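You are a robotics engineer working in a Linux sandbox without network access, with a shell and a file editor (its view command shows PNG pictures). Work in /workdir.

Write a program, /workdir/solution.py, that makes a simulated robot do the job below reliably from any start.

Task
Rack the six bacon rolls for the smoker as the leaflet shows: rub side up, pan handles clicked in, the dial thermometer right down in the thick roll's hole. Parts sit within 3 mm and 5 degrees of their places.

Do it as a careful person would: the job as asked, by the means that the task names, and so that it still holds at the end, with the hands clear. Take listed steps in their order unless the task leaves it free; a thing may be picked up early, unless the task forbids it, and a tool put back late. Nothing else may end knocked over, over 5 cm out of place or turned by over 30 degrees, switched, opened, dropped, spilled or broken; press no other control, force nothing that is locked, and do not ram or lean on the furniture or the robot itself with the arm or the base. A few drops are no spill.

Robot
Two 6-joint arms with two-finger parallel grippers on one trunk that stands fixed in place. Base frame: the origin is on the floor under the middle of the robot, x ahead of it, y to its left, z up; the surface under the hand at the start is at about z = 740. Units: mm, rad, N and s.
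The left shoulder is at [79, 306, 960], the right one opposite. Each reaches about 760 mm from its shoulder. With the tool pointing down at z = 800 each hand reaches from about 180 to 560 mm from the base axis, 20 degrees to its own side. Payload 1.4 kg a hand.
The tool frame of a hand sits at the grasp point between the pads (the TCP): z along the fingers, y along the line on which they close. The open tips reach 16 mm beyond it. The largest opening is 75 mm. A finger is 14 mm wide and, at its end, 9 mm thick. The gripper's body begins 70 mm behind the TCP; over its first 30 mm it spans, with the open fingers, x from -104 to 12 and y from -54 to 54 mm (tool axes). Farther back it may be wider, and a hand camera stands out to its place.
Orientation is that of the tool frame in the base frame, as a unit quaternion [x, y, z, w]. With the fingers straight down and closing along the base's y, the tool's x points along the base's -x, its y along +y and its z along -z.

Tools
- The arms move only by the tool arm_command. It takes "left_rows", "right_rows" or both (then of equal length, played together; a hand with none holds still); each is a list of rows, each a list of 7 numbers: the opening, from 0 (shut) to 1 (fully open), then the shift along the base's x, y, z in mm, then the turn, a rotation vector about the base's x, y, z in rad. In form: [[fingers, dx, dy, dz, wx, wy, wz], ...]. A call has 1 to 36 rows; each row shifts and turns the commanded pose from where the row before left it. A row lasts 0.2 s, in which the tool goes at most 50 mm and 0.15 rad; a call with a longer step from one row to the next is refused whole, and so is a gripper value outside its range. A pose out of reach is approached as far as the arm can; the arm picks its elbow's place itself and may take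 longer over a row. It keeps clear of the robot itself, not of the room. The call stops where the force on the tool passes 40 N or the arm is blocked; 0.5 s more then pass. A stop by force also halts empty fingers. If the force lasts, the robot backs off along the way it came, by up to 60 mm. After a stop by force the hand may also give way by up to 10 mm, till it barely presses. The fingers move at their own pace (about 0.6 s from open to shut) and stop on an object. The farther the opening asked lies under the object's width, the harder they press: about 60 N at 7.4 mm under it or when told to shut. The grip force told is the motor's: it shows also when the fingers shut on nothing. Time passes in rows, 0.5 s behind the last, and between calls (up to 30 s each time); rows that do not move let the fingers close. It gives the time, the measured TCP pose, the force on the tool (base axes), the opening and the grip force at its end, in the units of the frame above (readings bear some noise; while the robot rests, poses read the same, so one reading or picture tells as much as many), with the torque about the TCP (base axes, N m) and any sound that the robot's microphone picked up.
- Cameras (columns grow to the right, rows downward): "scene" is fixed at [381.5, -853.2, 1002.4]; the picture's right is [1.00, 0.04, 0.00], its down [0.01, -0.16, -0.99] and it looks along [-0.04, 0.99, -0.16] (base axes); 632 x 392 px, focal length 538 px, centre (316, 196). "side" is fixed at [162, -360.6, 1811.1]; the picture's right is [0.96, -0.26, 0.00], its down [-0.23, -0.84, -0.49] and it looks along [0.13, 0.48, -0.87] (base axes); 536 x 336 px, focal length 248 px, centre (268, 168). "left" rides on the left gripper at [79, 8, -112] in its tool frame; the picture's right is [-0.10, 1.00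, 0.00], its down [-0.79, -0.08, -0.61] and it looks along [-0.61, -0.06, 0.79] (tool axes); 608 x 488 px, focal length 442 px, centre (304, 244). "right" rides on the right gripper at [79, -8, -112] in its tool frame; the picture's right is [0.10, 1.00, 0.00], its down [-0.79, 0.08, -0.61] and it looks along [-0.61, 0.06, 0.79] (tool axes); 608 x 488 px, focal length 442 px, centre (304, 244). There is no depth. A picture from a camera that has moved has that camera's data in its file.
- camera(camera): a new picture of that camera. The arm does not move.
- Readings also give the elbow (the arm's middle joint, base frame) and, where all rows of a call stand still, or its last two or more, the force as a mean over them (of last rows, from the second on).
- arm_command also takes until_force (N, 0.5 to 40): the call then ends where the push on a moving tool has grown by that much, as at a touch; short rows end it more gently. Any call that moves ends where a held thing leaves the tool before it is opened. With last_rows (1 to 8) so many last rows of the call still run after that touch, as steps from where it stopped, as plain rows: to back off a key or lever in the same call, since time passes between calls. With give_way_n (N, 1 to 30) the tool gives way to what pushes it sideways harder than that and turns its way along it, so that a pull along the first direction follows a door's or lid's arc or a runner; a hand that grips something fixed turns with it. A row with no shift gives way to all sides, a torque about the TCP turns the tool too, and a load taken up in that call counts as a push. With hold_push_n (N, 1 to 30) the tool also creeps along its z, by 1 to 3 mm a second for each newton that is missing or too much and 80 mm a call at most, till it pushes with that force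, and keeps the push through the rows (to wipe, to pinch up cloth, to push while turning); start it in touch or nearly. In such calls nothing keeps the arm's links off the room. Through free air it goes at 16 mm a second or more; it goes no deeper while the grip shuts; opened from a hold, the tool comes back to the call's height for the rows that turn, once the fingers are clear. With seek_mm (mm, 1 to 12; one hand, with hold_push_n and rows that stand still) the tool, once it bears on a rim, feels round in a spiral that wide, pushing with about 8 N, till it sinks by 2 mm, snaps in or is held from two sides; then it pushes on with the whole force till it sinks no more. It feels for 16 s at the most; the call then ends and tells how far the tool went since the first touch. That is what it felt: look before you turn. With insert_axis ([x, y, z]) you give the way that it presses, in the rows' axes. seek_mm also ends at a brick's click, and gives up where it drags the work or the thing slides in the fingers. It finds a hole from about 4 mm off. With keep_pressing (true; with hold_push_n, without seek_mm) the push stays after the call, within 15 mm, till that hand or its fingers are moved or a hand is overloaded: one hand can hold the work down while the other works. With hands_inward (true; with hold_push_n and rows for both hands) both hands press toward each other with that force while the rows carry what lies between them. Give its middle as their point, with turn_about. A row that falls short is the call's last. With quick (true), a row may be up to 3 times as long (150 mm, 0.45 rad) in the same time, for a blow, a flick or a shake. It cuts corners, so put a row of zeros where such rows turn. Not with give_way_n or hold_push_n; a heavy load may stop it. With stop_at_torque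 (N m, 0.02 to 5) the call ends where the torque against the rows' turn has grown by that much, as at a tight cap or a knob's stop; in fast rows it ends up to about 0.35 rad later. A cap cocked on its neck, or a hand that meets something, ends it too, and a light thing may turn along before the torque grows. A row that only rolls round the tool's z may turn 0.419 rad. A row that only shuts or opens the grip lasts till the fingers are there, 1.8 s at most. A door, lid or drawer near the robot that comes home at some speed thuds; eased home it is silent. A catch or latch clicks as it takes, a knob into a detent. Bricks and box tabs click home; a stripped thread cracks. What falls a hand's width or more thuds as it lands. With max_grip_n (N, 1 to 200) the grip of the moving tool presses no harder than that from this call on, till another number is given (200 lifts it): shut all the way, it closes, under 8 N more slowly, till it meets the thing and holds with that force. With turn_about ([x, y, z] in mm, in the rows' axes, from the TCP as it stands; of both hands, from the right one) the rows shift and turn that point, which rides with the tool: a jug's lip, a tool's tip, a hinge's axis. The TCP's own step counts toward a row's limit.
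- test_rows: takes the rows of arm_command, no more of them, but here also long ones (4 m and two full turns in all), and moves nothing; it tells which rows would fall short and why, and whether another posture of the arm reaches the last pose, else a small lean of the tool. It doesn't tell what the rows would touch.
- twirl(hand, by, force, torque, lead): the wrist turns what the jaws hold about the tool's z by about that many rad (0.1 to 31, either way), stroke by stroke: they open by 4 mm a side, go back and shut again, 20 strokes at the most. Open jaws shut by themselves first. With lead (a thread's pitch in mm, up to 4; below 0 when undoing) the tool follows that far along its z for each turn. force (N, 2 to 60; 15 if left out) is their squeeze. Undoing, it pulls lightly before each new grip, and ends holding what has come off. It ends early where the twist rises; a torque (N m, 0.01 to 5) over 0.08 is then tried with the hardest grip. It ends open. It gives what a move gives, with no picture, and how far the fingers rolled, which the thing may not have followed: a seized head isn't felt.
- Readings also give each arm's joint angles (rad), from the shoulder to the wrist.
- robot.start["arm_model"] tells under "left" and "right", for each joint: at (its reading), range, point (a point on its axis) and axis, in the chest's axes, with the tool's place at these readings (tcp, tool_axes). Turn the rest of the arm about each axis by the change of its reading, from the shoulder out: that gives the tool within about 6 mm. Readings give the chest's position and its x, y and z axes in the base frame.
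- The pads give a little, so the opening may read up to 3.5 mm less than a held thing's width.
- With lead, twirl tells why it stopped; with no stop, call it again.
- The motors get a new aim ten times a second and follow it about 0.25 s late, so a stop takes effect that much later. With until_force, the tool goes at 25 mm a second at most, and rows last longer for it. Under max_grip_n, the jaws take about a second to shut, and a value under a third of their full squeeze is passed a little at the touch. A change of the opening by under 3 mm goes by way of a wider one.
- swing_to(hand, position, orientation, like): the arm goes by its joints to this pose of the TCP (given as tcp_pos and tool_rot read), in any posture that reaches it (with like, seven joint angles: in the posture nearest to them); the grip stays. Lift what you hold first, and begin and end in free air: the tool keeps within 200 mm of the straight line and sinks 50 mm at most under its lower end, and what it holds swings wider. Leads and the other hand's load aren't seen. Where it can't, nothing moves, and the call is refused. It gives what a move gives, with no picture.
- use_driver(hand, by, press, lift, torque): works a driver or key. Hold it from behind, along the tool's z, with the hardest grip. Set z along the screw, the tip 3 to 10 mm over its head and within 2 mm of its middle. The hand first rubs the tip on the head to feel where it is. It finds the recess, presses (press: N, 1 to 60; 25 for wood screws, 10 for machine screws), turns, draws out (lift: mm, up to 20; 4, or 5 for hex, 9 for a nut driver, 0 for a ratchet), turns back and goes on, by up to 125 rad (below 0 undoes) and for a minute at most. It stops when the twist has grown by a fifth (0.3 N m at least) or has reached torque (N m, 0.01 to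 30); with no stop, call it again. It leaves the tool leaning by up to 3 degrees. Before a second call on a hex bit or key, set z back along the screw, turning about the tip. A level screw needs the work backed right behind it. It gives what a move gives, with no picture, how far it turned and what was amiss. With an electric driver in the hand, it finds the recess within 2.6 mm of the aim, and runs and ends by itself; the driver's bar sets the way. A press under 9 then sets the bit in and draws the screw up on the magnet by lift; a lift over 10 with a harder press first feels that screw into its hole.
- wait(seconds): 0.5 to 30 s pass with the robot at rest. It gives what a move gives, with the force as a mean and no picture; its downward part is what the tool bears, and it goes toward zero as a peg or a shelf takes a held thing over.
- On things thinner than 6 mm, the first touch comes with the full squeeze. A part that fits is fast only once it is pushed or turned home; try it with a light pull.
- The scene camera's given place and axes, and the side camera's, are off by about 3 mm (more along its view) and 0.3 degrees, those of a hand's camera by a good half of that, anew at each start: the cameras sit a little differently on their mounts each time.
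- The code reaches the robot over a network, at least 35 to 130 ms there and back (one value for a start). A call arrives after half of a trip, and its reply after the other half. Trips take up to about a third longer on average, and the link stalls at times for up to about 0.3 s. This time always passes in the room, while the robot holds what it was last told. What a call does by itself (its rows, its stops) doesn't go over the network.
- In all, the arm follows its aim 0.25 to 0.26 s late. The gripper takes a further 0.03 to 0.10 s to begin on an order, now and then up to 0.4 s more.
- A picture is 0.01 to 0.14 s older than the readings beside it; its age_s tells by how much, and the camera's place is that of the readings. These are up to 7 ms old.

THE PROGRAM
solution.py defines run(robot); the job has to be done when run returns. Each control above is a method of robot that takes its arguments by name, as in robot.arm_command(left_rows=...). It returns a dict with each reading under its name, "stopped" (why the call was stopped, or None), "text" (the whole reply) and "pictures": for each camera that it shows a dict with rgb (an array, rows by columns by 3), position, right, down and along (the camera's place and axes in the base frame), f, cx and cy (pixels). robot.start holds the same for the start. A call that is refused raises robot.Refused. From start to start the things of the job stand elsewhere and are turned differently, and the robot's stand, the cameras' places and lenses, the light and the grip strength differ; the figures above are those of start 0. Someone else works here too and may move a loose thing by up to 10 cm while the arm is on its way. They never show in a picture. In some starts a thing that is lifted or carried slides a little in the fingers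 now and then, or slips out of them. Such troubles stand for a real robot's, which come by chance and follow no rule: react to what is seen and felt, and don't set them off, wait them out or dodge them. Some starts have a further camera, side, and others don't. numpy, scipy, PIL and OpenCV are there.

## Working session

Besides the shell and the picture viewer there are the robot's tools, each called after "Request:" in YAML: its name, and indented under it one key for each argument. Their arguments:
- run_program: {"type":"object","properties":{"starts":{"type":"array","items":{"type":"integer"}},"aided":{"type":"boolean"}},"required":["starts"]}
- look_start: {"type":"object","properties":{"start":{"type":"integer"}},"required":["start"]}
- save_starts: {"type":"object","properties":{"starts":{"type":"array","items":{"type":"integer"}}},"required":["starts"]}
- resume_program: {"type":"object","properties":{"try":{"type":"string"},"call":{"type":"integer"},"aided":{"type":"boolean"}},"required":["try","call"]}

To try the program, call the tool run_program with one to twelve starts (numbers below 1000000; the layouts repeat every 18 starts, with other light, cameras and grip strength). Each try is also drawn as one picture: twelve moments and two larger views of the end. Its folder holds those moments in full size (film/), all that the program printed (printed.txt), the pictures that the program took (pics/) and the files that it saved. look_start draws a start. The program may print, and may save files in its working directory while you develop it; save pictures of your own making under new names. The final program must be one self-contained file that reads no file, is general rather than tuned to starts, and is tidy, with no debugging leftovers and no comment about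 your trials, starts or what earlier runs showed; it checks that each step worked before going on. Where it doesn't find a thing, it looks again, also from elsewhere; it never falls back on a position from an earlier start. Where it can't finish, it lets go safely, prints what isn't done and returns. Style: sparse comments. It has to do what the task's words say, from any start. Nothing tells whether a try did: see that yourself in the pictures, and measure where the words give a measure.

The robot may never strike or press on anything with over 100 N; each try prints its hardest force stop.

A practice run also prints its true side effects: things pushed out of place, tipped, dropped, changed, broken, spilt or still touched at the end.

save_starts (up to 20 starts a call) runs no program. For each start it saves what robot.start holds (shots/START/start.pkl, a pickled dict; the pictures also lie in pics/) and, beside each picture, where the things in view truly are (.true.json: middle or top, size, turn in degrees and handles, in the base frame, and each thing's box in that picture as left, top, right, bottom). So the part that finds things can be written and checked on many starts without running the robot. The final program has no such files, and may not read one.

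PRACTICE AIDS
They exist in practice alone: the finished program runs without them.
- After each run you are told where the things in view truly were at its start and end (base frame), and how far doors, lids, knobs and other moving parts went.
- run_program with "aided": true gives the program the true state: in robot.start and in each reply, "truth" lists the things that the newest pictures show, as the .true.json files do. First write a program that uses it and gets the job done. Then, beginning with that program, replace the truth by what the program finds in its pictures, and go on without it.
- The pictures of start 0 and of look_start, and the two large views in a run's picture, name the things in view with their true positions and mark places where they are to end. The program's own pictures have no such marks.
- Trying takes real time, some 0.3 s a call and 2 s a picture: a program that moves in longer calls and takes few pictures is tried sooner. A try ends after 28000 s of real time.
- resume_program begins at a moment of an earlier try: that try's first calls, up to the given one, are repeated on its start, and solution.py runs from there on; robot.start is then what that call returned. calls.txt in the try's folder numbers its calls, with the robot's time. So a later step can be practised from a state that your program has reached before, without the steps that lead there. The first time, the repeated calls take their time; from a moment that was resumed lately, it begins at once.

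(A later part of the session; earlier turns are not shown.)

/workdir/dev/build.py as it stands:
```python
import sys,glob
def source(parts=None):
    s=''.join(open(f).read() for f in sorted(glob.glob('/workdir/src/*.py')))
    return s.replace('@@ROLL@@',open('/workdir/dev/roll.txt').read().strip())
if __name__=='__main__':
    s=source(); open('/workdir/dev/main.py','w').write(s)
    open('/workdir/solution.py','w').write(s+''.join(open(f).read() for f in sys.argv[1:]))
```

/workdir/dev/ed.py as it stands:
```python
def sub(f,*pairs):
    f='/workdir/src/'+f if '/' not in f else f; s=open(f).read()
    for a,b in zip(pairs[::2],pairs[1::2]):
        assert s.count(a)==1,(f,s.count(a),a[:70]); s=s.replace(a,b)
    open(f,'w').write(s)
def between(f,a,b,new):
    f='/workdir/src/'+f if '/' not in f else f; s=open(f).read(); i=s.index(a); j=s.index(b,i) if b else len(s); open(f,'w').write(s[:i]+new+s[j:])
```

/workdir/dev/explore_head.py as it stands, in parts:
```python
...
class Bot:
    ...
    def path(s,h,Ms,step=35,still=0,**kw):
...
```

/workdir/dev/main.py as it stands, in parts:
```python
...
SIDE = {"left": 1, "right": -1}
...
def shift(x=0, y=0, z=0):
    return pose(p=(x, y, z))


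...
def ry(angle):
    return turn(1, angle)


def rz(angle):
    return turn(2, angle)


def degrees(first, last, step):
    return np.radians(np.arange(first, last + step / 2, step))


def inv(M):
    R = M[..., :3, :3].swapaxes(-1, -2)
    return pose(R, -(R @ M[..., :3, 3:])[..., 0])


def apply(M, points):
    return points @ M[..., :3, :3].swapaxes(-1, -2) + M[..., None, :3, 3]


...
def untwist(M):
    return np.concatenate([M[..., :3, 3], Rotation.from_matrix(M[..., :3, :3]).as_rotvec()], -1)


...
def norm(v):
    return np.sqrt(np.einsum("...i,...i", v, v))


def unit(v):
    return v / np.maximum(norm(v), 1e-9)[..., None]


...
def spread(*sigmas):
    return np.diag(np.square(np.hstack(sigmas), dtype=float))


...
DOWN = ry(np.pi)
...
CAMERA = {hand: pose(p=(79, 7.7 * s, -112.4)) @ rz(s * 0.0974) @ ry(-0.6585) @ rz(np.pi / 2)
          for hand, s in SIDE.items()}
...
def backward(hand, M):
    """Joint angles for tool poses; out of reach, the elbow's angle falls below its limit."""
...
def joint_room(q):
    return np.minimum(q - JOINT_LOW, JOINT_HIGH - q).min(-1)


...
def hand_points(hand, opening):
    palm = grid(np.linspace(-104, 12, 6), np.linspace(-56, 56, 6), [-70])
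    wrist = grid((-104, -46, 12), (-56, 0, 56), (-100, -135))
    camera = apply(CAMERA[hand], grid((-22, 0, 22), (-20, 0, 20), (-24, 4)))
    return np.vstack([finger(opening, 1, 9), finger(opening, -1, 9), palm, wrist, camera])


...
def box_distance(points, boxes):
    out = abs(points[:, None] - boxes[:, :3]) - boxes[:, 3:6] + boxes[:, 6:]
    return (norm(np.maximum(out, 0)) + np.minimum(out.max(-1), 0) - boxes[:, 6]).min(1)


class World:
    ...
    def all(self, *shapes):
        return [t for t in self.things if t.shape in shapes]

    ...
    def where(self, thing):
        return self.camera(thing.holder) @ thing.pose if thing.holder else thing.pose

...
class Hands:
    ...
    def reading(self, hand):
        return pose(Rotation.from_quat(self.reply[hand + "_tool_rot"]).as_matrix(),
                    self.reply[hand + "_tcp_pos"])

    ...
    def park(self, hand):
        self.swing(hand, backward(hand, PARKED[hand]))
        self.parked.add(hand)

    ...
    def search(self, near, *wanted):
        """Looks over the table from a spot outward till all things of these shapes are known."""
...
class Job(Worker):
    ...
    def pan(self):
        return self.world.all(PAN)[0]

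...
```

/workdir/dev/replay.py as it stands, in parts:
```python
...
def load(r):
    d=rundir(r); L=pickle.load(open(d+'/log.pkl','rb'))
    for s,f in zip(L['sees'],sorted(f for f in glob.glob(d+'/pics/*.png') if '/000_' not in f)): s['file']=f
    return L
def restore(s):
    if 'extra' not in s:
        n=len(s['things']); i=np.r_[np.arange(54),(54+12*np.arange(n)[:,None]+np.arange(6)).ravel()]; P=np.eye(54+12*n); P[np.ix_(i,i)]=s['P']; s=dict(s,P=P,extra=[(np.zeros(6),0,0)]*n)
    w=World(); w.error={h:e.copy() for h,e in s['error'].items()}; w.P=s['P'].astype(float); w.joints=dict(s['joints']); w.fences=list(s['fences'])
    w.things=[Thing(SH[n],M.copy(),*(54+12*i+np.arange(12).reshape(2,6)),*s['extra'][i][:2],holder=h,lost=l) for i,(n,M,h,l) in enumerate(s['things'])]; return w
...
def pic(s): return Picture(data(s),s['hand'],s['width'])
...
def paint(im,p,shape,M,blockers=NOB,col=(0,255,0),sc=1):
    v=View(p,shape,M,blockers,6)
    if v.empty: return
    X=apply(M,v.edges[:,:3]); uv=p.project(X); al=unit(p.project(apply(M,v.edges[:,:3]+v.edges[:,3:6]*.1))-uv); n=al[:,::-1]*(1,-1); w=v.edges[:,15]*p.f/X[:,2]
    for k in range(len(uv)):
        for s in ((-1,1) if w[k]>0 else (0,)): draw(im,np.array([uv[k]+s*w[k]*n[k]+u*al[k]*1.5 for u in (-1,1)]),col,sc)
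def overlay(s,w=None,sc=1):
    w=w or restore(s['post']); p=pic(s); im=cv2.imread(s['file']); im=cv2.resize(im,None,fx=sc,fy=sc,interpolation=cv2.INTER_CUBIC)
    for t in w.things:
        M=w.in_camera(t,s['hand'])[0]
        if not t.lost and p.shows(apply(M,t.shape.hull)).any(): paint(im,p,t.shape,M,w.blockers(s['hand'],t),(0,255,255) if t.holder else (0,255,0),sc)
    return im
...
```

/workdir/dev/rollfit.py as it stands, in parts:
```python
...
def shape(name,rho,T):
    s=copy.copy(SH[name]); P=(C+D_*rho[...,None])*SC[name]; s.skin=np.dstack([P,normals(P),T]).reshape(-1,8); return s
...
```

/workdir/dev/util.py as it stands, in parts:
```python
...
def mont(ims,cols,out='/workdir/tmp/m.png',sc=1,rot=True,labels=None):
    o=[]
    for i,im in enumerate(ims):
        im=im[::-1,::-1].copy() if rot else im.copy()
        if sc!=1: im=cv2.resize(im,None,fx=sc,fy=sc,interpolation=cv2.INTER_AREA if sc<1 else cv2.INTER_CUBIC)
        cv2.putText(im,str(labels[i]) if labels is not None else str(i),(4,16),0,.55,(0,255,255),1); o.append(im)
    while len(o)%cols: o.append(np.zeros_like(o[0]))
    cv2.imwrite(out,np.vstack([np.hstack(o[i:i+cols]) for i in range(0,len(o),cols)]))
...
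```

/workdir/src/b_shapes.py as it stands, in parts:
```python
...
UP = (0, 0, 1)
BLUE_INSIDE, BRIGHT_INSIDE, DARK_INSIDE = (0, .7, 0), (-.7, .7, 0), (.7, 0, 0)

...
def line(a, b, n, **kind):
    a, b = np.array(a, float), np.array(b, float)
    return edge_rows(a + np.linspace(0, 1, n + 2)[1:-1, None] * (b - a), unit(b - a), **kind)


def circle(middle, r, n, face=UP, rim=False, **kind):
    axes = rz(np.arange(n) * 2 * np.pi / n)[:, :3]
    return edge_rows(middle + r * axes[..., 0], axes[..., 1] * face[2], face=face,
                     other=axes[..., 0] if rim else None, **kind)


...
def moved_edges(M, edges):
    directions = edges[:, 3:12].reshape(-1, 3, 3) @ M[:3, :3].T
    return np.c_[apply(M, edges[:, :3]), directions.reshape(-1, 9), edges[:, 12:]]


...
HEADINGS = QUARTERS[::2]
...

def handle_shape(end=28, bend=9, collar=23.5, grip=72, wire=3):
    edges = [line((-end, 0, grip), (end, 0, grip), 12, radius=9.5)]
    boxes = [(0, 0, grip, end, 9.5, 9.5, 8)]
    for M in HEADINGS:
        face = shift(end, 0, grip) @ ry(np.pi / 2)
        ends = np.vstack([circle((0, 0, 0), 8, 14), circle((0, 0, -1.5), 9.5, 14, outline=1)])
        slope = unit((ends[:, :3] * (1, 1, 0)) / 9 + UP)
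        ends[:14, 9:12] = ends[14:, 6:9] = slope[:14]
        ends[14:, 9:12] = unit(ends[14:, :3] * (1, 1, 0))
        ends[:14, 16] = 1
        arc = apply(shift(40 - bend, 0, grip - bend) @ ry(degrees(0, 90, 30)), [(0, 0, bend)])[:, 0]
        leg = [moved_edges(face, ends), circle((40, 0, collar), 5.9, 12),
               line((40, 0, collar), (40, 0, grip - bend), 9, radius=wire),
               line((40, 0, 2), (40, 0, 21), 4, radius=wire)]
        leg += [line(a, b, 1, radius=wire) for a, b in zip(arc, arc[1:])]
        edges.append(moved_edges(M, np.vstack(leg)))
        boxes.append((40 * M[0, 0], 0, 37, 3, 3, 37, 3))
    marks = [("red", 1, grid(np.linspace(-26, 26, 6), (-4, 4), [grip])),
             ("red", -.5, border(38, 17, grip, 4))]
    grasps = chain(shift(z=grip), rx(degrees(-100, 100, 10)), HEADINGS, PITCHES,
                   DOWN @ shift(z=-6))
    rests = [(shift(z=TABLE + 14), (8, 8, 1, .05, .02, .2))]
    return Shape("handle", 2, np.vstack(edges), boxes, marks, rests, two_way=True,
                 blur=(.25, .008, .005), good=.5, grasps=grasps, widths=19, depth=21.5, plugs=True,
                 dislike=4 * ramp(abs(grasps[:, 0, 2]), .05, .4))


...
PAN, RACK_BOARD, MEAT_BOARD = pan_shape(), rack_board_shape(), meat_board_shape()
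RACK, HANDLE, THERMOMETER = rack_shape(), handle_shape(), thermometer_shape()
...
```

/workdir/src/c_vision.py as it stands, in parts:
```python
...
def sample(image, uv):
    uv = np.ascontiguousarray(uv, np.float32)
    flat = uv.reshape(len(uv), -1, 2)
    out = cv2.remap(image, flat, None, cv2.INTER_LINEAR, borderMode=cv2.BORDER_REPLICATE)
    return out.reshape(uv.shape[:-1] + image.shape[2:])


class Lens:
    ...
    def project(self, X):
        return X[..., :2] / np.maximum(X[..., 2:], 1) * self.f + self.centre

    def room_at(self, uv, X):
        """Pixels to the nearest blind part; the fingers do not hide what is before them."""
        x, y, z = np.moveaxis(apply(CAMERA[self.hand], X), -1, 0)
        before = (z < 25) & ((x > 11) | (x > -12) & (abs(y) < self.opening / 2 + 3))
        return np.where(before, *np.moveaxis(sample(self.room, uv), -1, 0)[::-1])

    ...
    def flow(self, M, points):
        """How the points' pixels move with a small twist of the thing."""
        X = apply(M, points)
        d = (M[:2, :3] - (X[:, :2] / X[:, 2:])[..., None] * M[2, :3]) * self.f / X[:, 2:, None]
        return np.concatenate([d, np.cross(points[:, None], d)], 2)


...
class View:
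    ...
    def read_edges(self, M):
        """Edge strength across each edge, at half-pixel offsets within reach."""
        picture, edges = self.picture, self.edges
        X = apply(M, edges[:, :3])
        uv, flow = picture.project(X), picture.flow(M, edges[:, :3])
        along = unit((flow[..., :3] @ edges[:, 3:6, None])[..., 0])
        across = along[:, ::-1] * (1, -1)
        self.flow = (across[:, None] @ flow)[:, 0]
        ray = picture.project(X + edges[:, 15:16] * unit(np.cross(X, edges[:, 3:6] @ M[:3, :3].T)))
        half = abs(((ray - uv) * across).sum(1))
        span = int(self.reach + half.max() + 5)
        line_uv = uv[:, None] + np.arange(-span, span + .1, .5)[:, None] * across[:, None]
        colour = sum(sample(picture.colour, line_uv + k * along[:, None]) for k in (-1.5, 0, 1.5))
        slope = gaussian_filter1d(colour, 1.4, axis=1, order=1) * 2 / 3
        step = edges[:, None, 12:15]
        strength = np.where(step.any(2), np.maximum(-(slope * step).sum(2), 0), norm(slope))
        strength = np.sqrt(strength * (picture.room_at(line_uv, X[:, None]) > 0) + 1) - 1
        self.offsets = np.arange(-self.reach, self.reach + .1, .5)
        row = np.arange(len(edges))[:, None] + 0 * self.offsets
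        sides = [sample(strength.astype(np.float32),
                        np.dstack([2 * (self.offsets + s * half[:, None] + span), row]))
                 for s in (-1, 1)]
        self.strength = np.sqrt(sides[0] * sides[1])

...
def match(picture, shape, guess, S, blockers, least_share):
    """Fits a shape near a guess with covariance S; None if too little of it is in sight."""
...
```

View /workdir/tmp/m.png

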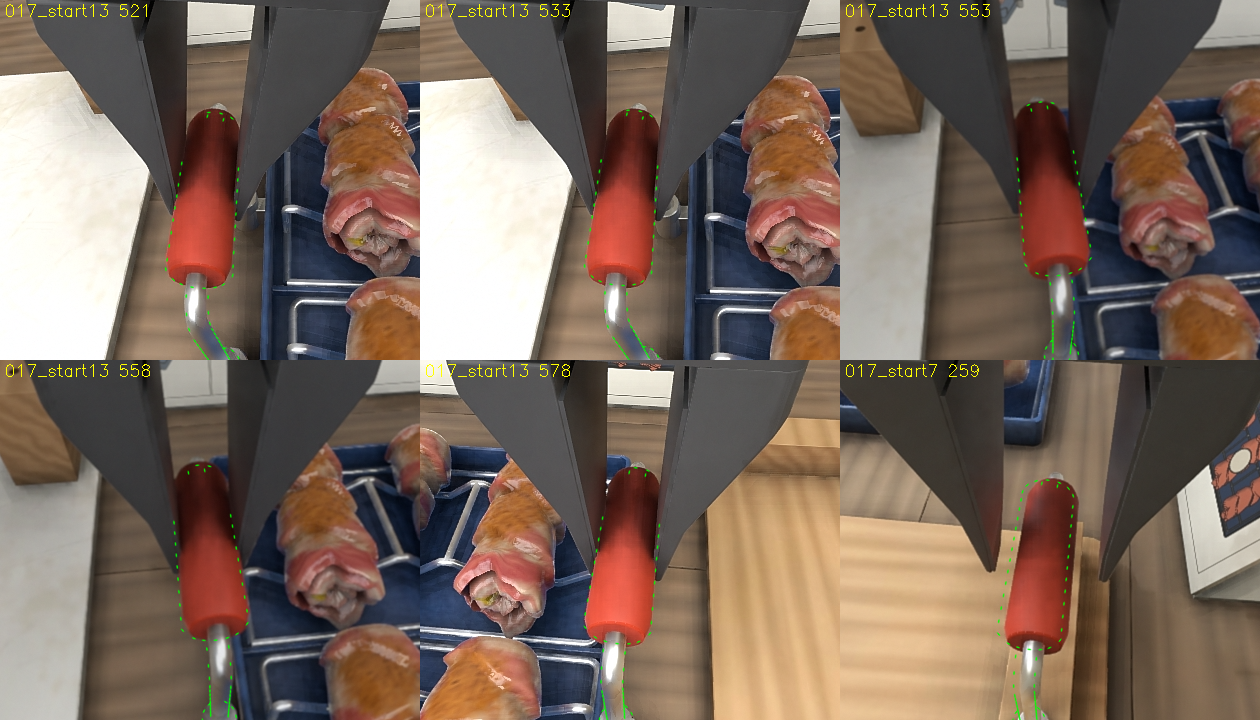

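```bash
cd /workdir && python - <<'E'
import sys; sys.path.insert(0,'dev')
from ed import *
between('c_vision.py','        step = edges[:, None, 12:15]\n','        self.strength = np.sqrt(sides[0]','''        step, free = edges[:, None, 12:15], picture.room_at(line_uv, X[:, None]) > 0
        self.offsets = np.arange(-self.reach, self.reach + .1, .5)
        row, sides = np.arange(len(edges))[:, None] + 0 * self.offsets, []
        for side in (-1, 1):
            signed = np.where(edges[:, 15:16] > 0, side, -1) * (slope * step).sum(2)
            strength = np.where(step.any(2), np.maximum(signed, 0), norm(slope))
            sides.append(sample(np.float32(np.sqrt(strength * free + 1) - 1),
                                np.dstack([2 * (self.offsets + side * half[:, None] + span), row])))
''')
sub('b_shapes.py','BLUE_INSIDE, BRIGHT_INSIDE, DARK_INSIDE = (0, .7, 0), (-.7, .7, 0), (.7, 0, 0)','BLUE_INSIDE, RED_INSIDE = (0, .7, 0), (0, -.35, -1)\nBRIGHT_INSIDE, DARK_INSIDE = (-.7, .7, 0), (.7, 0, 0)')
between('b_shapes.py','def handle_shape','    marks = [("red"','''def handle_shape(end=28, bend=9, collar=23.5, grip=72, wire=3, r=9.5, bevel=1.5, ring=5.9):
    edges = [line((1 - end, 0, grip), (end - 1, 0, grip), 16, radius=r, step=RED_INSIDE)]
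    boxes = [(0, 0, grip, end, r, r, 8)]
    ends = np.vstack([circle((0, 0, 0), r - bevel, 18, step=RED_INSIDE, outline=1),
                      circle((0, 0, -bevel), r, 18, step=RED_INSIDE, outline=1)])
    outward = unit(ends[:18, :3])
    ends[:18, 9:12] = ends[18:, 6:9] = unit(outward + UP)
    ends[18:, 9:12] = outward
    arc = apply(shift(40 - bend, 0, grip - bend) @ ry(degrees(0, 90, 30)), [(0, 0, bend)])[:, 0]
    leg = [moved_edges(shift(end, 0, grip) @ ry(np.pi / 2), ends),
           circle((40, 0, collar), ring, 12),
           line((40, 0, collar), (40, 0, grip - bend), 9, radius=wire),
           line((40, 0, 2), (40, 0, 21), 4, radius=wire)]
    leg += [line(a, b, 1, radius=wire) for a, b in zip(arc, arc[1:])]
    for M in HEADINGS:
        edges.append(moved_edges(M, np.vstack(leg)))
        boxes.append((40 * M[0, 0], 0, 37, 3, 3, 37, 3))
''')
E
cat > tmp/h1.py <<'E'
import sys; sys.path.insert(0,'/workdir/dev')
from replay import *
D=sum((pickle.load(open(f,'rb')) for f in sorted(glob.glob('/workdir/tmp/hd_*.pkl'))),[])
H=[d for d in D if d['name']=='handle' and np.sqrt(np.trace(d['S'][:3,:3]))<2.5]
ims=[];lab=[]
H=sorted(H,key=lambda d:norm(d['M'][:3,3]))
side=[d for d in H if abs(unit(inv(d['M'])[:3,3]-(0,0,72))[1])>.3][:4]
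for d in side+[d for d in H if d['held']][::6][:4]:
    p=pic(d); m=match(p,HANDLE,d['M'],spread([2]*3,[.03]*3),d['blockers'],.2); uv=p.project(apply(m.pose,HANDLE.hull)); c=(uv.max(0)+uv.min(0))/2; r=np.ptp(uv,axis=0).max()*.55; sc=160/r
    im=cv2.resize(cv2.imread(d['file']),None,fx=sc,fy=sc,interpolation=cv2.INTER_CUBIC); paint(im,p,HANDLE,m.pose,d['blockers'],sc=sc); ims.append(cv2.getRectSubPix(im,(320,320),tuple(c*sc))); lab.append(f"{d['run']} {d['n']} {m.quality:.2f}")
mont(ims,4,labels=lab)
E
python tmp/h1.py
```

```text
(no output)
```

View /workdir/tmp/m.png

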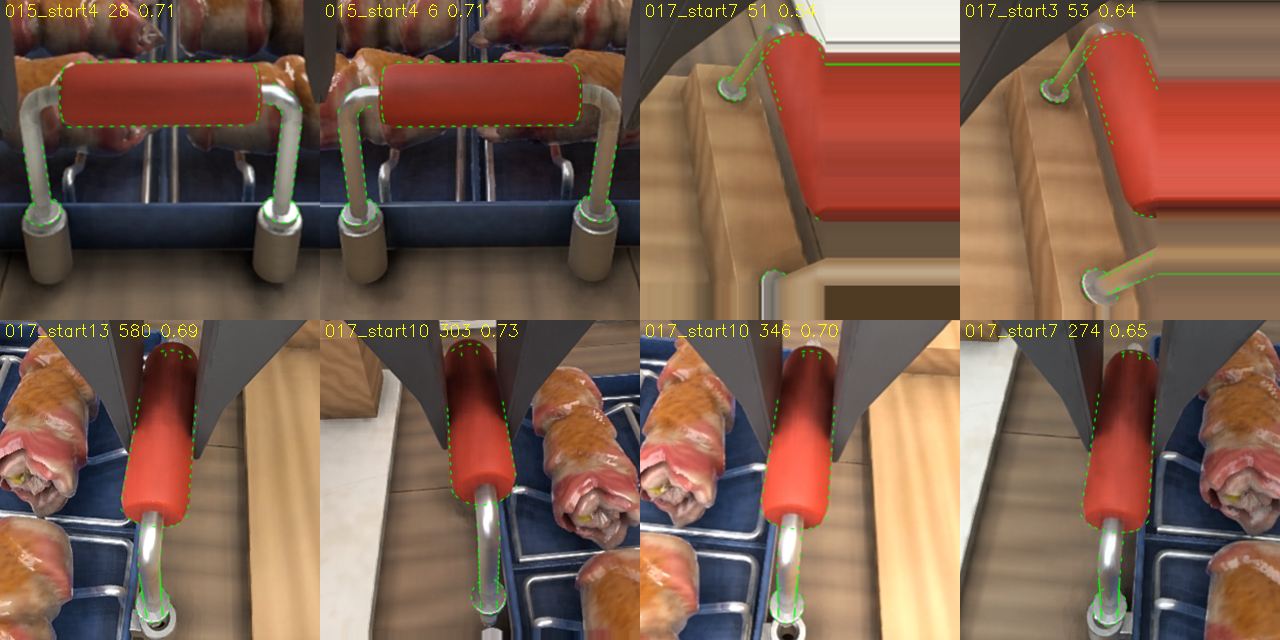

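```bash
cd /workdir && python - <<'E'
import sys; sys.path.insert(0,'dev')
from ed import *
sub('c_vision.py','''        self.flow = (across[:, None] @ flow)[:, 0]
''','''        self.flow = (across[:, None] @ flow)[:, 0]
        outward = edges[:, 16] * (self.flow[:, :3] * (edges[:, 6:9] + edges[:, 9:12])).sum(1) > 0
        across[outward] *= -1
        self.flow[outward] *= -1
''')
E
cat > tmp/h2.py <<'E'
import sys; sys.path.insert(0,'/workdir/dev')
from replay import *
from multiprocessing import Pool
cv2.setNumThreads(1)
D=sum((pickle.load(open(f,'rb')) for f in sorted(glob.glob('/workdir/tmp/hd_*.pkl'))),[])
H=[d for d in D if d['name']=='handle' and np.sqrt(np.trace(d['S'][:3,:3]))<2.5 and norm(d['M'][:3,3])<300]
for d in H: d['p']=pic(d)
print(len(H),sum(d['held'] for d in H))
def ev(kw):
    sh=handle_shape(**kw); o=[]
    for d in H:
        m=match(d['p'],sh,d['M'],spread([1.5]*3,[.02]*3),d['blockers'],.2)
        if m is None: o.append(np.full(9,np.nan)); continue
        v=untwist(inv(d['M'])@m.pose); o.append(np.r_[v[:3],np.degrees(v[3:]),m.quality,d['held'],100*(v[:3]@unit(inv(d['M'])[:3,3]))/norm(d['M'][:3,3])])
    o=np.array(o); h=o[:,7]>0
    return f"{kw} q {np.nanmean(o[:,6]):.3f} held {np.nanmean(o[h,6]):.3f} dep {np.nanmedian(o[h,8]):.2f} {np.nanmedian(o[~h,8]):.2f} err {np.nanmedian(abs(o[h,:6]),0)}"
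with Pool(2) as p: print('\n'.join(p.map(ev,eval(sys.argv[1]))))
E
python tmp/h2.py "[{}]+[{k:v} for k,vs in dict(end=(28.5,29),bend=(7,8,10),collar=(23,24),grip=(71.5,72.5),wire=(2.8,3.2),r=(9.25,9.75),bevel=(1,2),ring=(5.5,6.2)).items() for v in vs]"
```

```text
55 25
{} q 0.772 held 0.727 dep 0.52 0.04 err [0.71 0.42 1.46 0.16 1.04 0.26]
{'end': 28.5} q 0.790 held 0.747 dep 0.07 -0.11 err [0.46 0.33 0.61 0.15 0.25 0.28]
{'end': 29} q 0.799 held 0.764 dep -0.42 -0.39 err [0.36 0.34 0.95 0.16 0.71 0.41]
{'bend': 7} q 0.776 held 0.726 dep 0.52 0.04 err [0.72 0.42 1.34 0.15 1.03 0.32]
{'bend': 8} q 0.773 held 0.722 dep 0.51 0.02 err [0.71 0.33 1.32 0.18 1.08 0.3 ]
{'bend': 10} q 0.770 held 0.726 dep 0.52 0.15 err [0.69 0.47 1.46 0.17 1.06 0.3 ]
{'collar': 23} q 0.771 held 0.723 dep 0.46 0.10 err [0.84 0.38 1.26 0.19 1.13 0.3 ]
{'collar': 24} q 0.771 held 0.726 dep 0.57 0.21 err [0.53 0.34 1.4  0.2  0.97 0.26]
{'grip': 71.5} q 0.772 held 0.727 dep 0.80 0.28 err [0.53 0.32 1.89 0.13 0.97 0.27]
{'grip': 72.5} q 0.773 held 0.727 dep 0.24 -0.07 err [0.85 0.35 0.91 0.18 1.14 0.24]
{'wire': 2.8} q 0.764 held 0.721 dep 0.52 0.11 err [0.71 0.48 1.5  0.23 1.06 0.39]
{'wire': 3.2} q 0.769 held 0.725 dep 0.52 0.10 err [0.7  0.28 1.33 0.2  1.08 0.25]
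{'r': 9.25} q 0.789 held 0.750 dep 0.71 0.11 err [0.74 0.24 1.95 0.15 1.33 0.3 ]
{'r': 9.75} q 0.765 held 0.716 dep 0.32 0.08 err [0.62 0.24 0.97 0.17 0.77 0.31]
{'bevel': 1} q 0.778 held 0.736 dep 0.10 -0.02 err [0.53 0.31 0.61 0.17 0.43 0.35]
{'bevel': 2} q 0.762 held 0.716 dep 0.91 0.20 err [0.8  0.31 2.26 0.18 1.64 0.33]
{'ring': 5.5} q 0.745 held 0.699 dep 0.75 0.32 err [0.37 0.47 1.7  0.26 0.79 0.23]
{'ring': 6.2} q 0.750 held 0.702 dep 0.31 0.08 err [1.01 0.5  1.24 0.24 1.39 0.34]
```

```bash
cd /workdir && python tmp/h2.py "[dict(end=e,r=r,bevel=b,bend=7,ring=g,collar=c) for e,r,b,g,c in [(29,9.25,1.5,5.9,23.5),(29,9.25,1,5.9,23.5),(29,9,1.5,5.9,23.5),(29,9,1,5.9,23.5),(29,9.1,1.2,5.9,23.5),(29,9.1,1.2,5.8,24),(29,9.1,1.2,6,23.5),(29.3,9.1,1.5,5.9,23.5)]]"
```

```text
55 25
{'end': 29, 'r': 9.25, 'bevel': 1.5, 'bend': 7, 'ring': 5.9, 'collar': 23.5} q 0.819 held 0.792 dep -0.22 -0.47 err [0.37 0.3  0.64 0.19 0.43 0.32]
{'end': 29, 'r': 9.25, 'bevel': 1, 'bend': 7, 'ring': 5.9, 'collar': 23.5} q 0.817 held 0.793 dep -0.61 -0.56 err [0.31 0.39 1.33 0.21 0.98 0.33]
{'end': 29, 'r': 9, 'bevel': 1.5, 'bend': 7, 'ring': 5.9, 'collar': 23.5} q 0.834 held 0.809 dep -0.03 -0.40 err [0.42 0.48 0.42 0.19 0.19 0.31]
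{'end': 29, 'r': 9, 'bevel': 1, 'bend': 7, 'ring': 5.9, 'collar': 23.5} q 0.833 held 0.811 dep -0.42 -0.57 err [0.35 0.49 0.88 0.21 0.69 0.35]
{'end': 29, 'r': 9.1, 'bevel': 1.2, 'bend': 7, 'ring': 5.9, 'collar': 23.5} q 0.827 held 0.803 dep -0.34 -0.51 err [0.34 0.47 0.7  0.21 0.56 0.36]
{'end': 29, 'r': 9.1, 'bevel': 1.2, 'bend': 7, 'ring': 5.8, 'collar': 24} q 0.829 held 0.802 dep -0.21 -0.32 err [0.47 0.39 0.59 0.23 0.74 0.38]
{'end': 29, 'r': 9.1, 'bevel': 1.2, 'bend': 7, 'ring': 6, 'collar': 23.5} q 0.825 held 0.798 dep -0.39 -0.62 err [0.38 0.47 0.72 0.17 0.44 0.35]
{'end': 29.3, 'r': 9.1, 'bevel': 1.5, 'bend': 7, 'ring': 5.9, 'collar': 23.5} q 0.826 held 0.803 dep -0.37 -0.58 err [0.3  0.49 0.85 0.21 0.76 0.36]
```

```bash
cd /workdir && python tmp/h2.py "[dict(end=e,r=r,bevel=b,bend=be,ring=g,collar=c) for e,r,b,g,c,be in [(29,8.8,1.5,5.9,23.5,7),(29,9,2,5.9,23.5,7),(29,9,1.5,5.9,24,7),(29,9,1.5,5.9,23.5,6),(29,9,1.5,5.8,23.8,5),(28.8,9,1.5,5.9,23.5,8)]]"
```

```text
55 25
{'end': 29, 'r': 8.8, 'bevel': 1.5, 'bend': 7, 'ring': 5.9, 'collar': 23.5} q 0.843 held 0.819 dep 0.12 -0.29 err [0.43 0.47 0.54 0.22 0.33 0.34]
{'end': 29, 'r': 9, 'bevel': 2, 'bend': 7, 'ring': 5.9, 'collar': 23.5} q 0.830 held 0.801 dep 0.34 -0.20 err [0.44 0.46 0.86 0.26 0.42 0.33]
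{'end': 29, 'r': 9, 'bevel': 1.5, 'bend': 7, 'ring': 5.9, 'collar': 24} q 0.837 held 0.809 dep 0.03 -0.30 err [0.37 0.48 0.44 0.2  0.26 0.3 ]
{'end': 29, 'r': 9, 'bevel': 1.5, 'bend': 6, 'ring': 5.9, 'collar': 23.5} q 0.837 held 0.810 dep -0.03 -0.40 err [0.42 0.49 0.45 0.25 0.2  0.34]
{'end': 29, 'r': 9, 'bevel': 1.5, 'bend': 5, 'ring': 5.8, 'collar': 23.8} q 0.833 held 0.809 dep 0.07 -0.20 err [0.33 0.47 0.43 0.23 0.29 0.36]
{'end': 28.8, 'r': 9, 'bevel': 1.5, 'bend': 8, 'ring': 5.9, 'collar': 23.5} q 0.833 held 0.807 dep 0.17 -0.27 err [0.42 0.46 0.59 0.21 0.29 0.32]
```

```bash
cd /workdir && python - <<'E'
import sys; sys.path.insert(0,'dev')
from ed import *
between('b_shapes.py','def handle_shape','    marks = [("red"','''def handle_shape():
    grip = 72
    edges = [line((-28, 0, grip), (28, 0, grip), 16, radius=8.9, step=RED_INSIDE)]
    boxes = [(0, 0, grip, 29, 9, 9, 8)]
    ends = np.vstack([circle((0, 0, z), r, 18, step=RED_INSIDE, outline=1)
                      for z, r in ((0, 7.4), (-1.5, 8.9))])
    outward = unit(ends[:18, :3])
    ends[:18, 9:12] = ends[18:, 6:9] = unit(outward + UP)
    ends[18:, 9:12] = outward
    bend = apply(shift(34, 0, grip - 6) @ ry(degrees(0, 90, 30)), [(0, 0, 6)])[:, 0]
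    leg = [moved_edges(shift(29, 0, grip) @ ry(np.pi / 2), ends), circle((40, 0, 24), 5.9, 12),
           line((40, 0, 24), bend[-1], 9, radius=3), line((40, 0, 2), (40, 0, 21), 4, radius=3)]
    leg += [line(a, b, 1, radius=3) for a, b in zip(bend, bend[1:])]
    for M in HEADINGS:
        edges.append(moved_edges(M, np.vstack(leg)))
        boxes.append((40 * M[0, 0], 0, 37, 3, 3, 37, 3))
''')
sub('b_shapes.py','good=.5, grasps=grasps, widths=19','good=.58, grasps=grasps, widths=18.5')
E
cat > tmp/pn.py <<'E'
import sys; sys.path.insert(0,'/workdir/dev')
from replay import *
ims=[];lab=[];C=Counter()
for r in ('017_start10','017_start13','017_start17'):
    L=load(r)
    for s in L['sees']:
        if not any(h for n,M,h,l in s['post']['things']): continue
        w=restore(s['post']); t=[t for t in w.things if t.holder][0]; pan=w.all(PAN)[0]
        if abs((inv(pan.pose)@w.where(t))[:2,3]).max()>150: continue
        ms=[m[2] for m in s['matches'] if m[0]=='pan']
        k='none' if not ms or ms[0] is None else 'low' if ms[0][1]<.65 else 'ok'; C[t.shape.name,k]+=1
        if k!='ok' and C[t.shape.name,k] in (2,9): ims.append(overlay(s)[:420]); lab.append(f"{r} {s['n']} {k} {ms and ms[0] and np.round(ms[0][1:],2)}")
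print(sorted(C.items())); mont(ims[:6],3,labels=lab,sc=.75)
E
python tmp/pn.py
```

```text
[(('handle', 'low'), 5), (('handle', 'none'), 2), (('handle', 'ok'), 14), (('rack', 'low'), 1), (('rack', 'none'), 21), (('rack', 'ok'), 18), (('slim roll', 'none'), 6), (('slim roll', 'ok'), 56), (('thermometer', 'ok'), 6), (('thick roll', 'none'), 14), (('thick roll', 'ok'), 24)]
```

View /workdir/tmp/m.png

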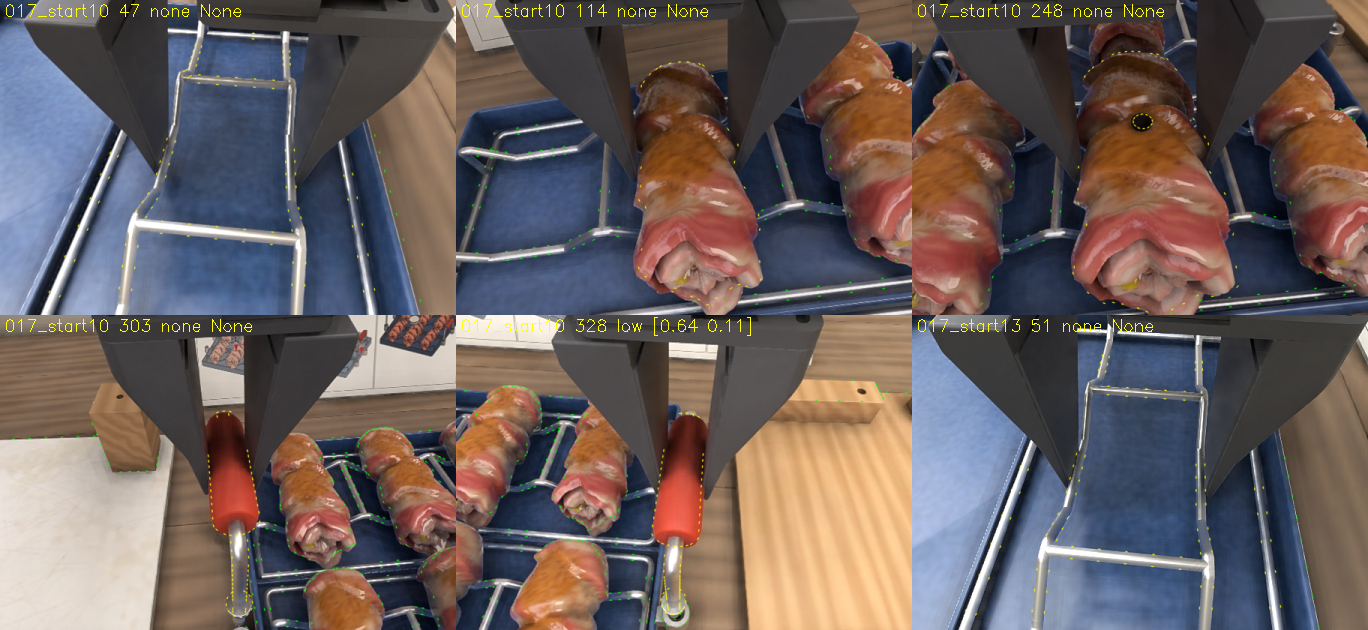

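```bash
cd /workdir && grep -h -B3 -A1 "robot's body" runs/017_start3/notes.txt | head -12 | cut -c1-330; cat > tmp/probe.py <<'E'

import pickle
def run(robot):
    job=Job(robot); out=[]
    for h in SIDE: job.park(h)
    h='right'
    for y in (0,-150,-260,-380,-480):
      for yaw in (0,-1.5,1.5):
        for pitch in (0,.5,-.5):
            if yaw and pitch<0: continue
            for z in (770,860):
                M=shift(380,y,z)@rz(yaw)@ry(pitch)@DOWN
                if joint_room(backward(h,M))<0: continue
                A=job.reading(h); d=np.r_[M[:3,3]-A[:3,3],Rotation.from_matrix(M[:3,:3]@A[:3,:3].T).as_rotvec()]
                rows=[[1,*d]]+[[1,-10,0,0,0,0,0]]*30
                r=robot.test_rows(right_rows=[[float(v) for v in w] for w in rows]); out.append((M,r['text'])); print(y,yaw,pitch,z,r['text'][:300])
    pickle.dump(out,open('probe.pkl','wb'))
E
python dev/build.py tmp/probe.py
```

```text
WORK_ON near rack
PICK rack1 right w=58 at [ 239.7 -261.3  750. ] z=[-0.0, -0.0, -1.0] y=[-1.0, -0.01, 0.0]
 #57 r 0.1s pan 0.74/0.1, rack1 0.95/0.6
   #58 right hand out of reach, approached as far as the arm can: row 6 (row 6: the arm would meet the robot's body; short by 7.0 mm and 0.0 rad) F [0.1, -0.6, 0.4]
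   #59 right hand out of reach, approached as far as the arm can: row 1 (row 1: the arm would meet the robot's body; short by 5.0 mm and 0.0 rad) F [-0.4, -0.1, 0.1]
   #60 right hand out of reach, approached as far as the arm can: row 1 (row 1: the arm would meet the robot's body; short by 6.0 mm and 0.0 rad) F [0.4, -0.6, 1.8]
   #61 right hand out of reach, approached as far as the arm can: row 1 (row 1: the arm would meet the robot's body; short by 6.0 mm and 0.0 rad) F [0.0, -0.1, 0.6]
   #62 right hand out of reach, approached as far as the arm can: row 1 (row 1: the arm would meet the robot's body; short by 6.0 mm and 0.0 rad) F [0.5, -0.6, 0.8]
   #63 right hand out of reach, approached as far as the arm can: row 1 (row 1: the arm would meet the robot's body; short by 6.0 mm and 0.0 rad) F [0.2, 0.5, 0.5]
 #64 r 0.1s rack1 0.95/0.6
   #65 right hand out of reach, approached as far as the arm can: row 1 (row 1: the arm would meet the robot's body; short by 4.0 mm and 0.0 rad) F [-0.4, -0.4, 1.1]
   #66 right hand out of reach, approached as far as the arm can: row 1 (row 1: the arm would meet the robot's body; short by 4.0 mm and 0.0 rad) F [-0.2, 0.0, 0.4]
```

Request:
run_program:
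  starts: [3]
  aided: true

```text
start 3: the program ran to its end; ended at 8 s after 62 calls; force stops 0; side effects: none; picture: runs/018_start3/film.png
truly, at the start (base frame, mm): blue drip pan middle [315.0, 42.0, 755.0], turned -90.0 degrees; wire cradle rack middle [230.0, -267.0, 763.0], turned -89.0 degrees; wire cradle rack middle [368.0, -265.0, 763.0], turned -89.0 degrees; slim bacon roll middle [229.0, 455.0, 768.0], turned -12.0 degrees; slim bacon roll middle [208.0, 348.0, 768.0], turned -95.0 degrees; slim bacon roll middle [208.0, 266.0, 768.0], turned -91.0 degrees; slim bacon roll middle [342.0, 262.0, 768.0], turned -94.0 degrees; slim bacon roll middle [347.0, 341.0, 768.0], turned -89.0 degrees; thick bacon roll middle [353.0, 423.0, 773.0], turned -93.0 degrees; dial meat thermometer middle [442.0, 250.0, 798.0], turned -92.0 degrees; red pan handle middle [463.0, -189.0, 795.0], turned 1.0 degrees; red pan handle middle [465.0, -339.0, 795.0], turned 1.0 degrees; rack board middle [328.0, -266.0, 758.0], turned -89.0 degrees; white meat board middle [310.0, 345.0, 780.0], turned -92.0 degrees
truly, at the end (base frame, mm): blue drip pan middle [315.0, 42.0, 755.0], turned -90.0 degrees; wire cradle rack middle [230.0, -267.0, 763.0], turned -89.0 degrees; wire cradle rack middle [368.0, -265.0, 763.0], turned -89.0 degrees; slim bacon roll middle [229.0, 455.0, 768.0], turned -12.0 degrees; slim bacon roll middle [208.0, 348.0, 768.0], turned -95.0 degrees; slim bacon roll middle [208.0, 266.0, 768.0], turned -91.0 degrees; slim bacon roll middle [342.0, 262.0, 768.0], turned -94.0 degrees; slim bacon roll middle [347.0, 341.0, 768.0], turned -89.0 degrees; thick bacon roll middle [353.0, 423.0, 773.0], turned -93.0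 degrees; dial meat thermometer middle [442.0, 250.0, 798.0], turned -92.0 degrees; red pan handle middle [463.0, -189.0, 795.0], turned 1.0 degrees; red pan handle middle [465.0, -339.0, 795.0], turned 1.0 degrees; white meat board middle [310.0, 345.0, 780.0], turned -92.0 degrees; rack board middle [328.0, -266.0, 758.0], turned -89.0 degrees
 860 right hand would fall short: row 23, 24, 25, 26, 27, 28, 29, 30, 31 (row 23: the arm would meet the robot's body; short by 13.0 mm and 0.0 rad; no clear posture reaches the last pose from here; it does with the tool turned by [0.524, 0.0, 0.0] rad about the base axes)
-480 0 0.5 770 right hand would fall short: row 24, 25, 26, 27, 28, 29, 30, 31 (row 24: the arm would meet the robot's body; short by 10.0 mm and 0.0 rad; no clear posture reaches the last pose from here; it does with the tool turned by [0.454, 0.0, -0.244] rad about the base axes)
-480 0 -0.5 770 right hand would fall short: row 19, 20, 21, 22, 23, 24, 25, 26, 27, 28, 29, 30, 31 (row 19: the arm would meet the robot's body; short by 8.0 mm and 0.0 rad; no clear posture reaches the last pose from here; it does with the tool turned by [0.454, 0.0, 0.244] rad about the base axes)
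-480 0 -0.5 860 right hand would fall short: row 23, 24, 25, 26, 27, 28, 29, 30, 31 (row 23: the arm would meet the robot's body; short by 12.0 mm and 0.0 rad; no clear posture reaches the last pose from here; it does with the tool turned by [0.454, 0.0, 0.244] rad about the base axes)
-480 -1.5 0 770 right hand would fall short: row 29, 30, 31 (row 29: the arm would meet the robot's body; short by 11.0 mm and 0.0 rad; no clear posture reaches the last pose from here; it does with the tool turned by [0.175, 0.192, 0.0] rad about the base axes)
-480 -1.5 0 860 every row is in reach
-480 -1.5 0.5 770 every row is in reach
-480 -1.5 0.5 860 every row is in reach
-480 1.5 0 770 right hand would fall short: row 13, 14, 15, 16, 17, 18, 19, 20, 21, 22, 23, 24, 25, 26, 27, 28, 29, 30, 31 (row 13: joint 6 at its end (1 is at the shoulder); short by 9.0 mm and 0.0 rad; no clear posture reaches the last pose from here)
-480 1.5 0 860 right hand would fall short: row 13, 14, 15, 16, 17, 18, 19, 20, 21, 22, 23, 24, 25, 26, 27, 28, 29, 30, 31 (row 13: joint 6 at its end (1 is at the shoulder); short by 9.0 mm and 0.0 rad; no clear posture reaches the last pose from here)
-480 1.5 0.5 770 right hand would fall short: row 17, 18, 19, 20, 21, 22, 23, 24, 25, 26, 27, 28, 29, 30, 31 (row 17: the arm would meet the robot's body; short by 5.0 mm and 0.0 rad; no clear posture reaches the last pose from here)
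-480 1.5 0.5 860 right hand would fall short: row 18, 19, 20, 21, 22, 23, 24, 25, 26, 27, 28, 29, 30, 31 (row 18: the arm would meet the robot's body; short by 10.0 mm and 0.0 rad; no clear posture reaches the last pose from here)
```

```bash
cd /workdir && python - <<'E'
import sys; sys.path.insert(0,'/workdir/dev')
from replay import *
from scipy.optimize import least_squares
O=pickle.load(open('runs/018_start3/probe.pkl','rb')); S=[]
for M,t in O:
    m=re.search(r"\(row (\d+): the arm would meet the robot's body; short by ([\d.]+) mm",t)
    if m and int(m[1])>1:
        T=shift(-10*(int(m[1])-1)+float(m[2]))@M; S.append(T)
P=hand_points('right',75)
for T in S:
    X=apply(T,P); k=X[:,0].argmin(); c=(T@CAMERA['right'])[:3,3]; q=backward('right',T); wr=apply(T,np.array([[-43.8,0,-166.4]]))[0]
    print(T[:3,3].round(),'yaw %.1f'%np.arctan2(-T[1,0],-T[0,0]),'pitch %.1f'%np.arcsin(T[2,0]),'minx',X[k].round(),'cam',c.round(),'wrist',wr.round())
E
```

```text
[178.   0. 770.] yaw -0.0 pitch -0.0 minx [ 67.  11. 889.] cam [ 99.  -8. 882.] wrist [222.   0. 936.]
[173.   0. 860.] yaw -0.0 pitch -0.0 minx [ 62.  11. 979.] cam [ 94.  -8. 972.] wrist [ 217.    0. 1026.]
[313.   0. 770.] yaw -0.0 pitch -0.5 minx [158.  11. 821.] cam [190.  -8. 831.] wrist [272.   0. 937.]
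[173.   0. 860.] yaw -0.0 pitch -0.5 minx [ 18.  11. 911.] cam [ 50.  -8. 921.] wrist [ 132.    0. 1027.]
[228.   0. 770.] yaw 1.5 pitch -0.0 minx [167.  -5. 840.] cam [230. -79. 882.] wrist [231.  44. 936.]
[213.   0. 860.] yaw 1.5 pitch -0.0 minx [152.  -5. 930.] cam [215. -79. 972.] wrist [ 216.   44. 1026.]
[ 178. -150.  770.] yaw -0.0 pitch -0.0 minx [  67. -139.  889.] cam [  99. -158.  882.] wrist [ 222. -150.  936.]
[ 174. -150.  860.] yaw -0.0 pitch -0.0 minx [  63. -139.  979.] cam [  95. -158.  972.] wrist [ 218. -150. 1026.]
[ 161. -150.  770.] yaw -0.0 pitch 0.5 minx [ 120. -139.  928.] cam [ 146. -158.  907.] wrist [ 279. -150.  895.]
[ 313. -150.  770.] yaw -0.0 pitch -0.5 minx [ 158. -139.  821.] cam [ 190. -158.  831.] wrist [ 272. -150.  937.]
[ 173. -150.  860.] yaw -0.0 pitch -0.5 minx [  18. -139.  911.] cam [  50. -158.  921.] wrist [ 132. -150. 1027.]
[ 228. -150.  770.] yaw -1.5 pitch 0.5 minx [ 169. -171.  820.] cam [ 219. -135.  907.] wrist [ 236. -268.  895.]
[ 222. -150.  860.] yaw -1.5 pitch 0.5 minx [ 163. -171.  910.] cam [ 213. -135.  997.] wrist [ 230. -268.  985.]
[ 228. -150.  770.] yaw 1.5 pitch -0.0 minx [ 167. -155.  840.] cam [ 230. -229.  882.] wrist [ 231. -106.  936.]
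[ 213. -150.  860.] yaw 1.5 pitch -0.0 minx [ 152. -155.  930.] cam [ 215. -229.  972.] wrist [ 216. -106. 1026.]
[ 226. -150.  770.] yaw 1.5 pitch 0.5 minx [ 167. -129.  820.] cam [ 233. -166.  907.] wrist [234. -32. 895.]
[ 220. -150.  860.] yaw 1.5 pitch 0.5 minx [ 161. -129.  910.] cam [ 227. -166.  997.] wrist [228. -32. 985.]
[ 200. -260.  770.] yaw -0.0 pitch -0.0 minx [  89. -249.  889.] cam [ 121. -268.  882.] wrist [ 244. -260.  936.]
[ 219. -260.  860.] yaw -0.0 pitch -0.0 minx [ 108. -249.  979.] cam [ 140. -268.  972.] wrist [ 263. -260. 1026.]
[ 161. -260.  770.] yaw -0.0 pitch 0.5 minx [ 120. -249.  928.] cam [ 146. -268.  907.] wrist [ 279. -260.  895.]
[ 314. -260.  770.] yaw -0.0 pitch -0.5 minx [ 159. -249.  821.] cam [ 191. -268.  831.] wrist [ 273. -260.  937.]
[ 262. -260.  860.] yaw -0.0 pitch -0.5 minx [ 107. -249.  911.] cam [ 139. -268.  921.] wrist [ 221. -260. 1027.]
[ 228. -260.  770.] yaw -1.5 pitch -0.0 minx [ 167. -255.  840.] cam [ 215. -182.  882.] wrist [ 231. -304.  936.]
[ 212. -260.  860.] yaw -1.5 pitch -0.0 minx [ 151. -255.  930.] cam [ 199. -182.  972.] wrist [ 215. -304. 1026.]
[ 227. -260.  770.] yaw -1.5 pitch 0.5 minx [ 168. -281.  820.] cam [ 218. -245.  907.] wrist [ 235. -378.  895.]
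[ 222. -260.  860.] yaw -1.5 pitch 0.5 minx [ 163. -281.  910.] cam [ 213. -245.  997.] wrist [ 230. -378.  985.]
[ 228. -260.  770.] yaw 1.5 pitch -0.0 minx [ 167. -265.  840.] cam [ 230. -339.  882.] wrist [ 231. -216.  936.]
[ 213. -260.  860.] yaw 1.5 pitch -0.0 minx [ 152. -265.  930.] cam [ 215. -339.  972.] wrist [ 216. -216. 1026.]
[ 226. -260.  770.] yaw 1.5 pitch 0.5 minx [ 167. -239.  820.] cam [ 233. -276.  907.] wrist [ 234. -142.  895.]
[ 220. -260.  860.] yaw 1.5 pitch 0.5 minx [ 161. -239.  910.] cam [ 227. -276.  997.] wrist [ 228. -142.  985.]
[ 185. -380.  770.] yaw -0.0 pitch -0.0 minx [  74. -369.  889.] cam [ 106. -388.  882.] wrist [ 229. -380.  936.]
[ 173. -380.  860.] yaw -0.0 pitch -0.0 minx [  62. -369.  979.] cam [  94. -388.  972.] wrist [ 217. -380. 1026.]
[ 162. -380.  770.] yaw -0.0 pitch 0.5 minx [ 121. -369.  928.] cam [ 147. -388.  907.] wrist [ 280. -380.  895.]
[ 314. -380.  770.] yaw -0.0 pitch -0.5 minx [ 159. -369.  821.] cam [ 191. -388.  831.] wrist [ 273. -380.  937.]
[ 173. -380.  860.] yaw -0.0 pitch -0.5 minx [  18. -369.  911.] cam [  50. -388.  921.] wrist [ 132. -380. 1027.]
[ 228. -380.  770.] yaw -1.5 pitch -0.0 minx [ 167. -375.  840.] cam [ 215. -302.  882.] wrist [ 231. -424.  936.]
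[ 212. -380.  860.] yaw -1.5 pitch -0.0 minx [ 151. -375.  930.] cam [ 199. -302.  972.] wrist [ 215. -424. 1026.]
[ 227. -380.  770.] yaw -1.5 pitch 0.5 minx [ 168. -401.  820.] cam [ 218. -365.  907.] wrist [ 235. -498.  895.]
[ 218. -380.  860.] yaw -1.5 pitch 0.5 minx [ 159. -401.  910.] cam [ 209. -365.  997.] wrist [ 226. -498.  985.]
[ 228. -380.  770.] yaw 1.5 pitch -0.0 minx [ 167. -385.  840.] cam [ 230. -459.  882.] wrist [ 231. -336.  936.]
[ 213. -380.  860.] yaw 1.5 pitch -0.0 minx [ 152. -385.  930.] cam [ 215. -459.  972.] wrist [ 216. -336. 1026.]
[ 226. -380.  770.] yaw 1.5 pitch 0.5 minx [ 167. -359.  820.] cam [ 233. -396.  907.] wrist [ 234. -262.  895.]
[ 220. -380.  860.] yaw 1.5 pitch 0.5 minx [ 161. -359.  910.] cam [ 227. -396.  997.] wrist [ 228. -262.  985.]
[ 173. -480.  770.] yaw -0.0 pitch -0.0 minx [  62. -469.  889.] cam [  94. -488.  882.] wrist [ 217. -480.  936.]
[ 173. -480.  860.] yaw -0.0 pitch -0.0 minx [  62. -469.  979.] cam [  94. -488.  972.] wrist [ 217. -480. 1026.]
[ 160. -480.  770.] yaw -0.0 pitch 0.5 minx [ 119. -469.  928.] cam [ 145. -488.  907.] wrist [ 278. -480.  895.]
[ 208. -480.  770.] yaw -0.0 pitch -0.5 minx [  53. -469.  821.] cam [  85. -488.  831.] wrist [ 167. -480.  937.]
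[ 172. -480.  860.] yaw -0.0 pitch -0.5 minx [  17. -469.  911.] cam [  49. -488.  921.] wrist [ 131. -480. 1027.]
[ 111. -480.  770.] yaw -1.5 pitch -0.0 minx [  50. -475.  840.] cam [  98. -402.  882.] wrist [ 114. -524.  936.]
[ 225. -480.  770.] yaw 1.5 pitch 0.5 minx [ 166. -459.  820.] cam [ 232. -496.  907.] wrist [ 233. -362.  895.]
[ 220. -480.  860.] yaw 1.5 pitch 0.5 minx [ 161. -459.  910.] cam [ 227. -496.  997.] wrist [ 228. -362.  985.]
```

```bash
cd /workdir && python - <<'E'
import sys; sys.path.insert(0,'/workdir/dev')
from replay import *
from scipy.optimize import least_squares
O=pickle.load(open('runs/018_start3/probe.pkl','rb')); S=[]
for M,t in O:
    m=re.search(r"\(row (\d+): the arm would meet the robot's body; short by ([\d.]+) mm",t)
    if m and int(m[1])>1: S.append(shift(-10*(int(m[1])-1)+float(m[2]))@M)
P=hand_points('right',75)
def B(x): return np.array([(0,0,740,x[0],x[1],x[2],0),(x[3],-300,930,x[4],x[4],100,x[4])])
f=lambda x:np.array([box_distance(apply(T,P),B(x)).min() for T in S])
r=least_squares(f,[165,440,135,60,60],loss='soft_l1',f_scale=3); print(r.x,f(r.x).round())
E
```

```text
[165.88 429.07 126.45 111.28   7.45] [  0.  -0.  -8.  -2.   1.  -1.   0.   1. -19.  -8.  -2.   3.   4.   1.  -1.   1.   2.   1.   0. -19.  -7.   0.   1.  -1.   2.   4.   1.  -1.   1.   2.   1.  -0. -18.  -7.  -2.   1.  -1.   2.   3.
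   1.  -1.   1.   2.  -5.   3.  -1.  -5.   1.   1.   4.   2.]
```

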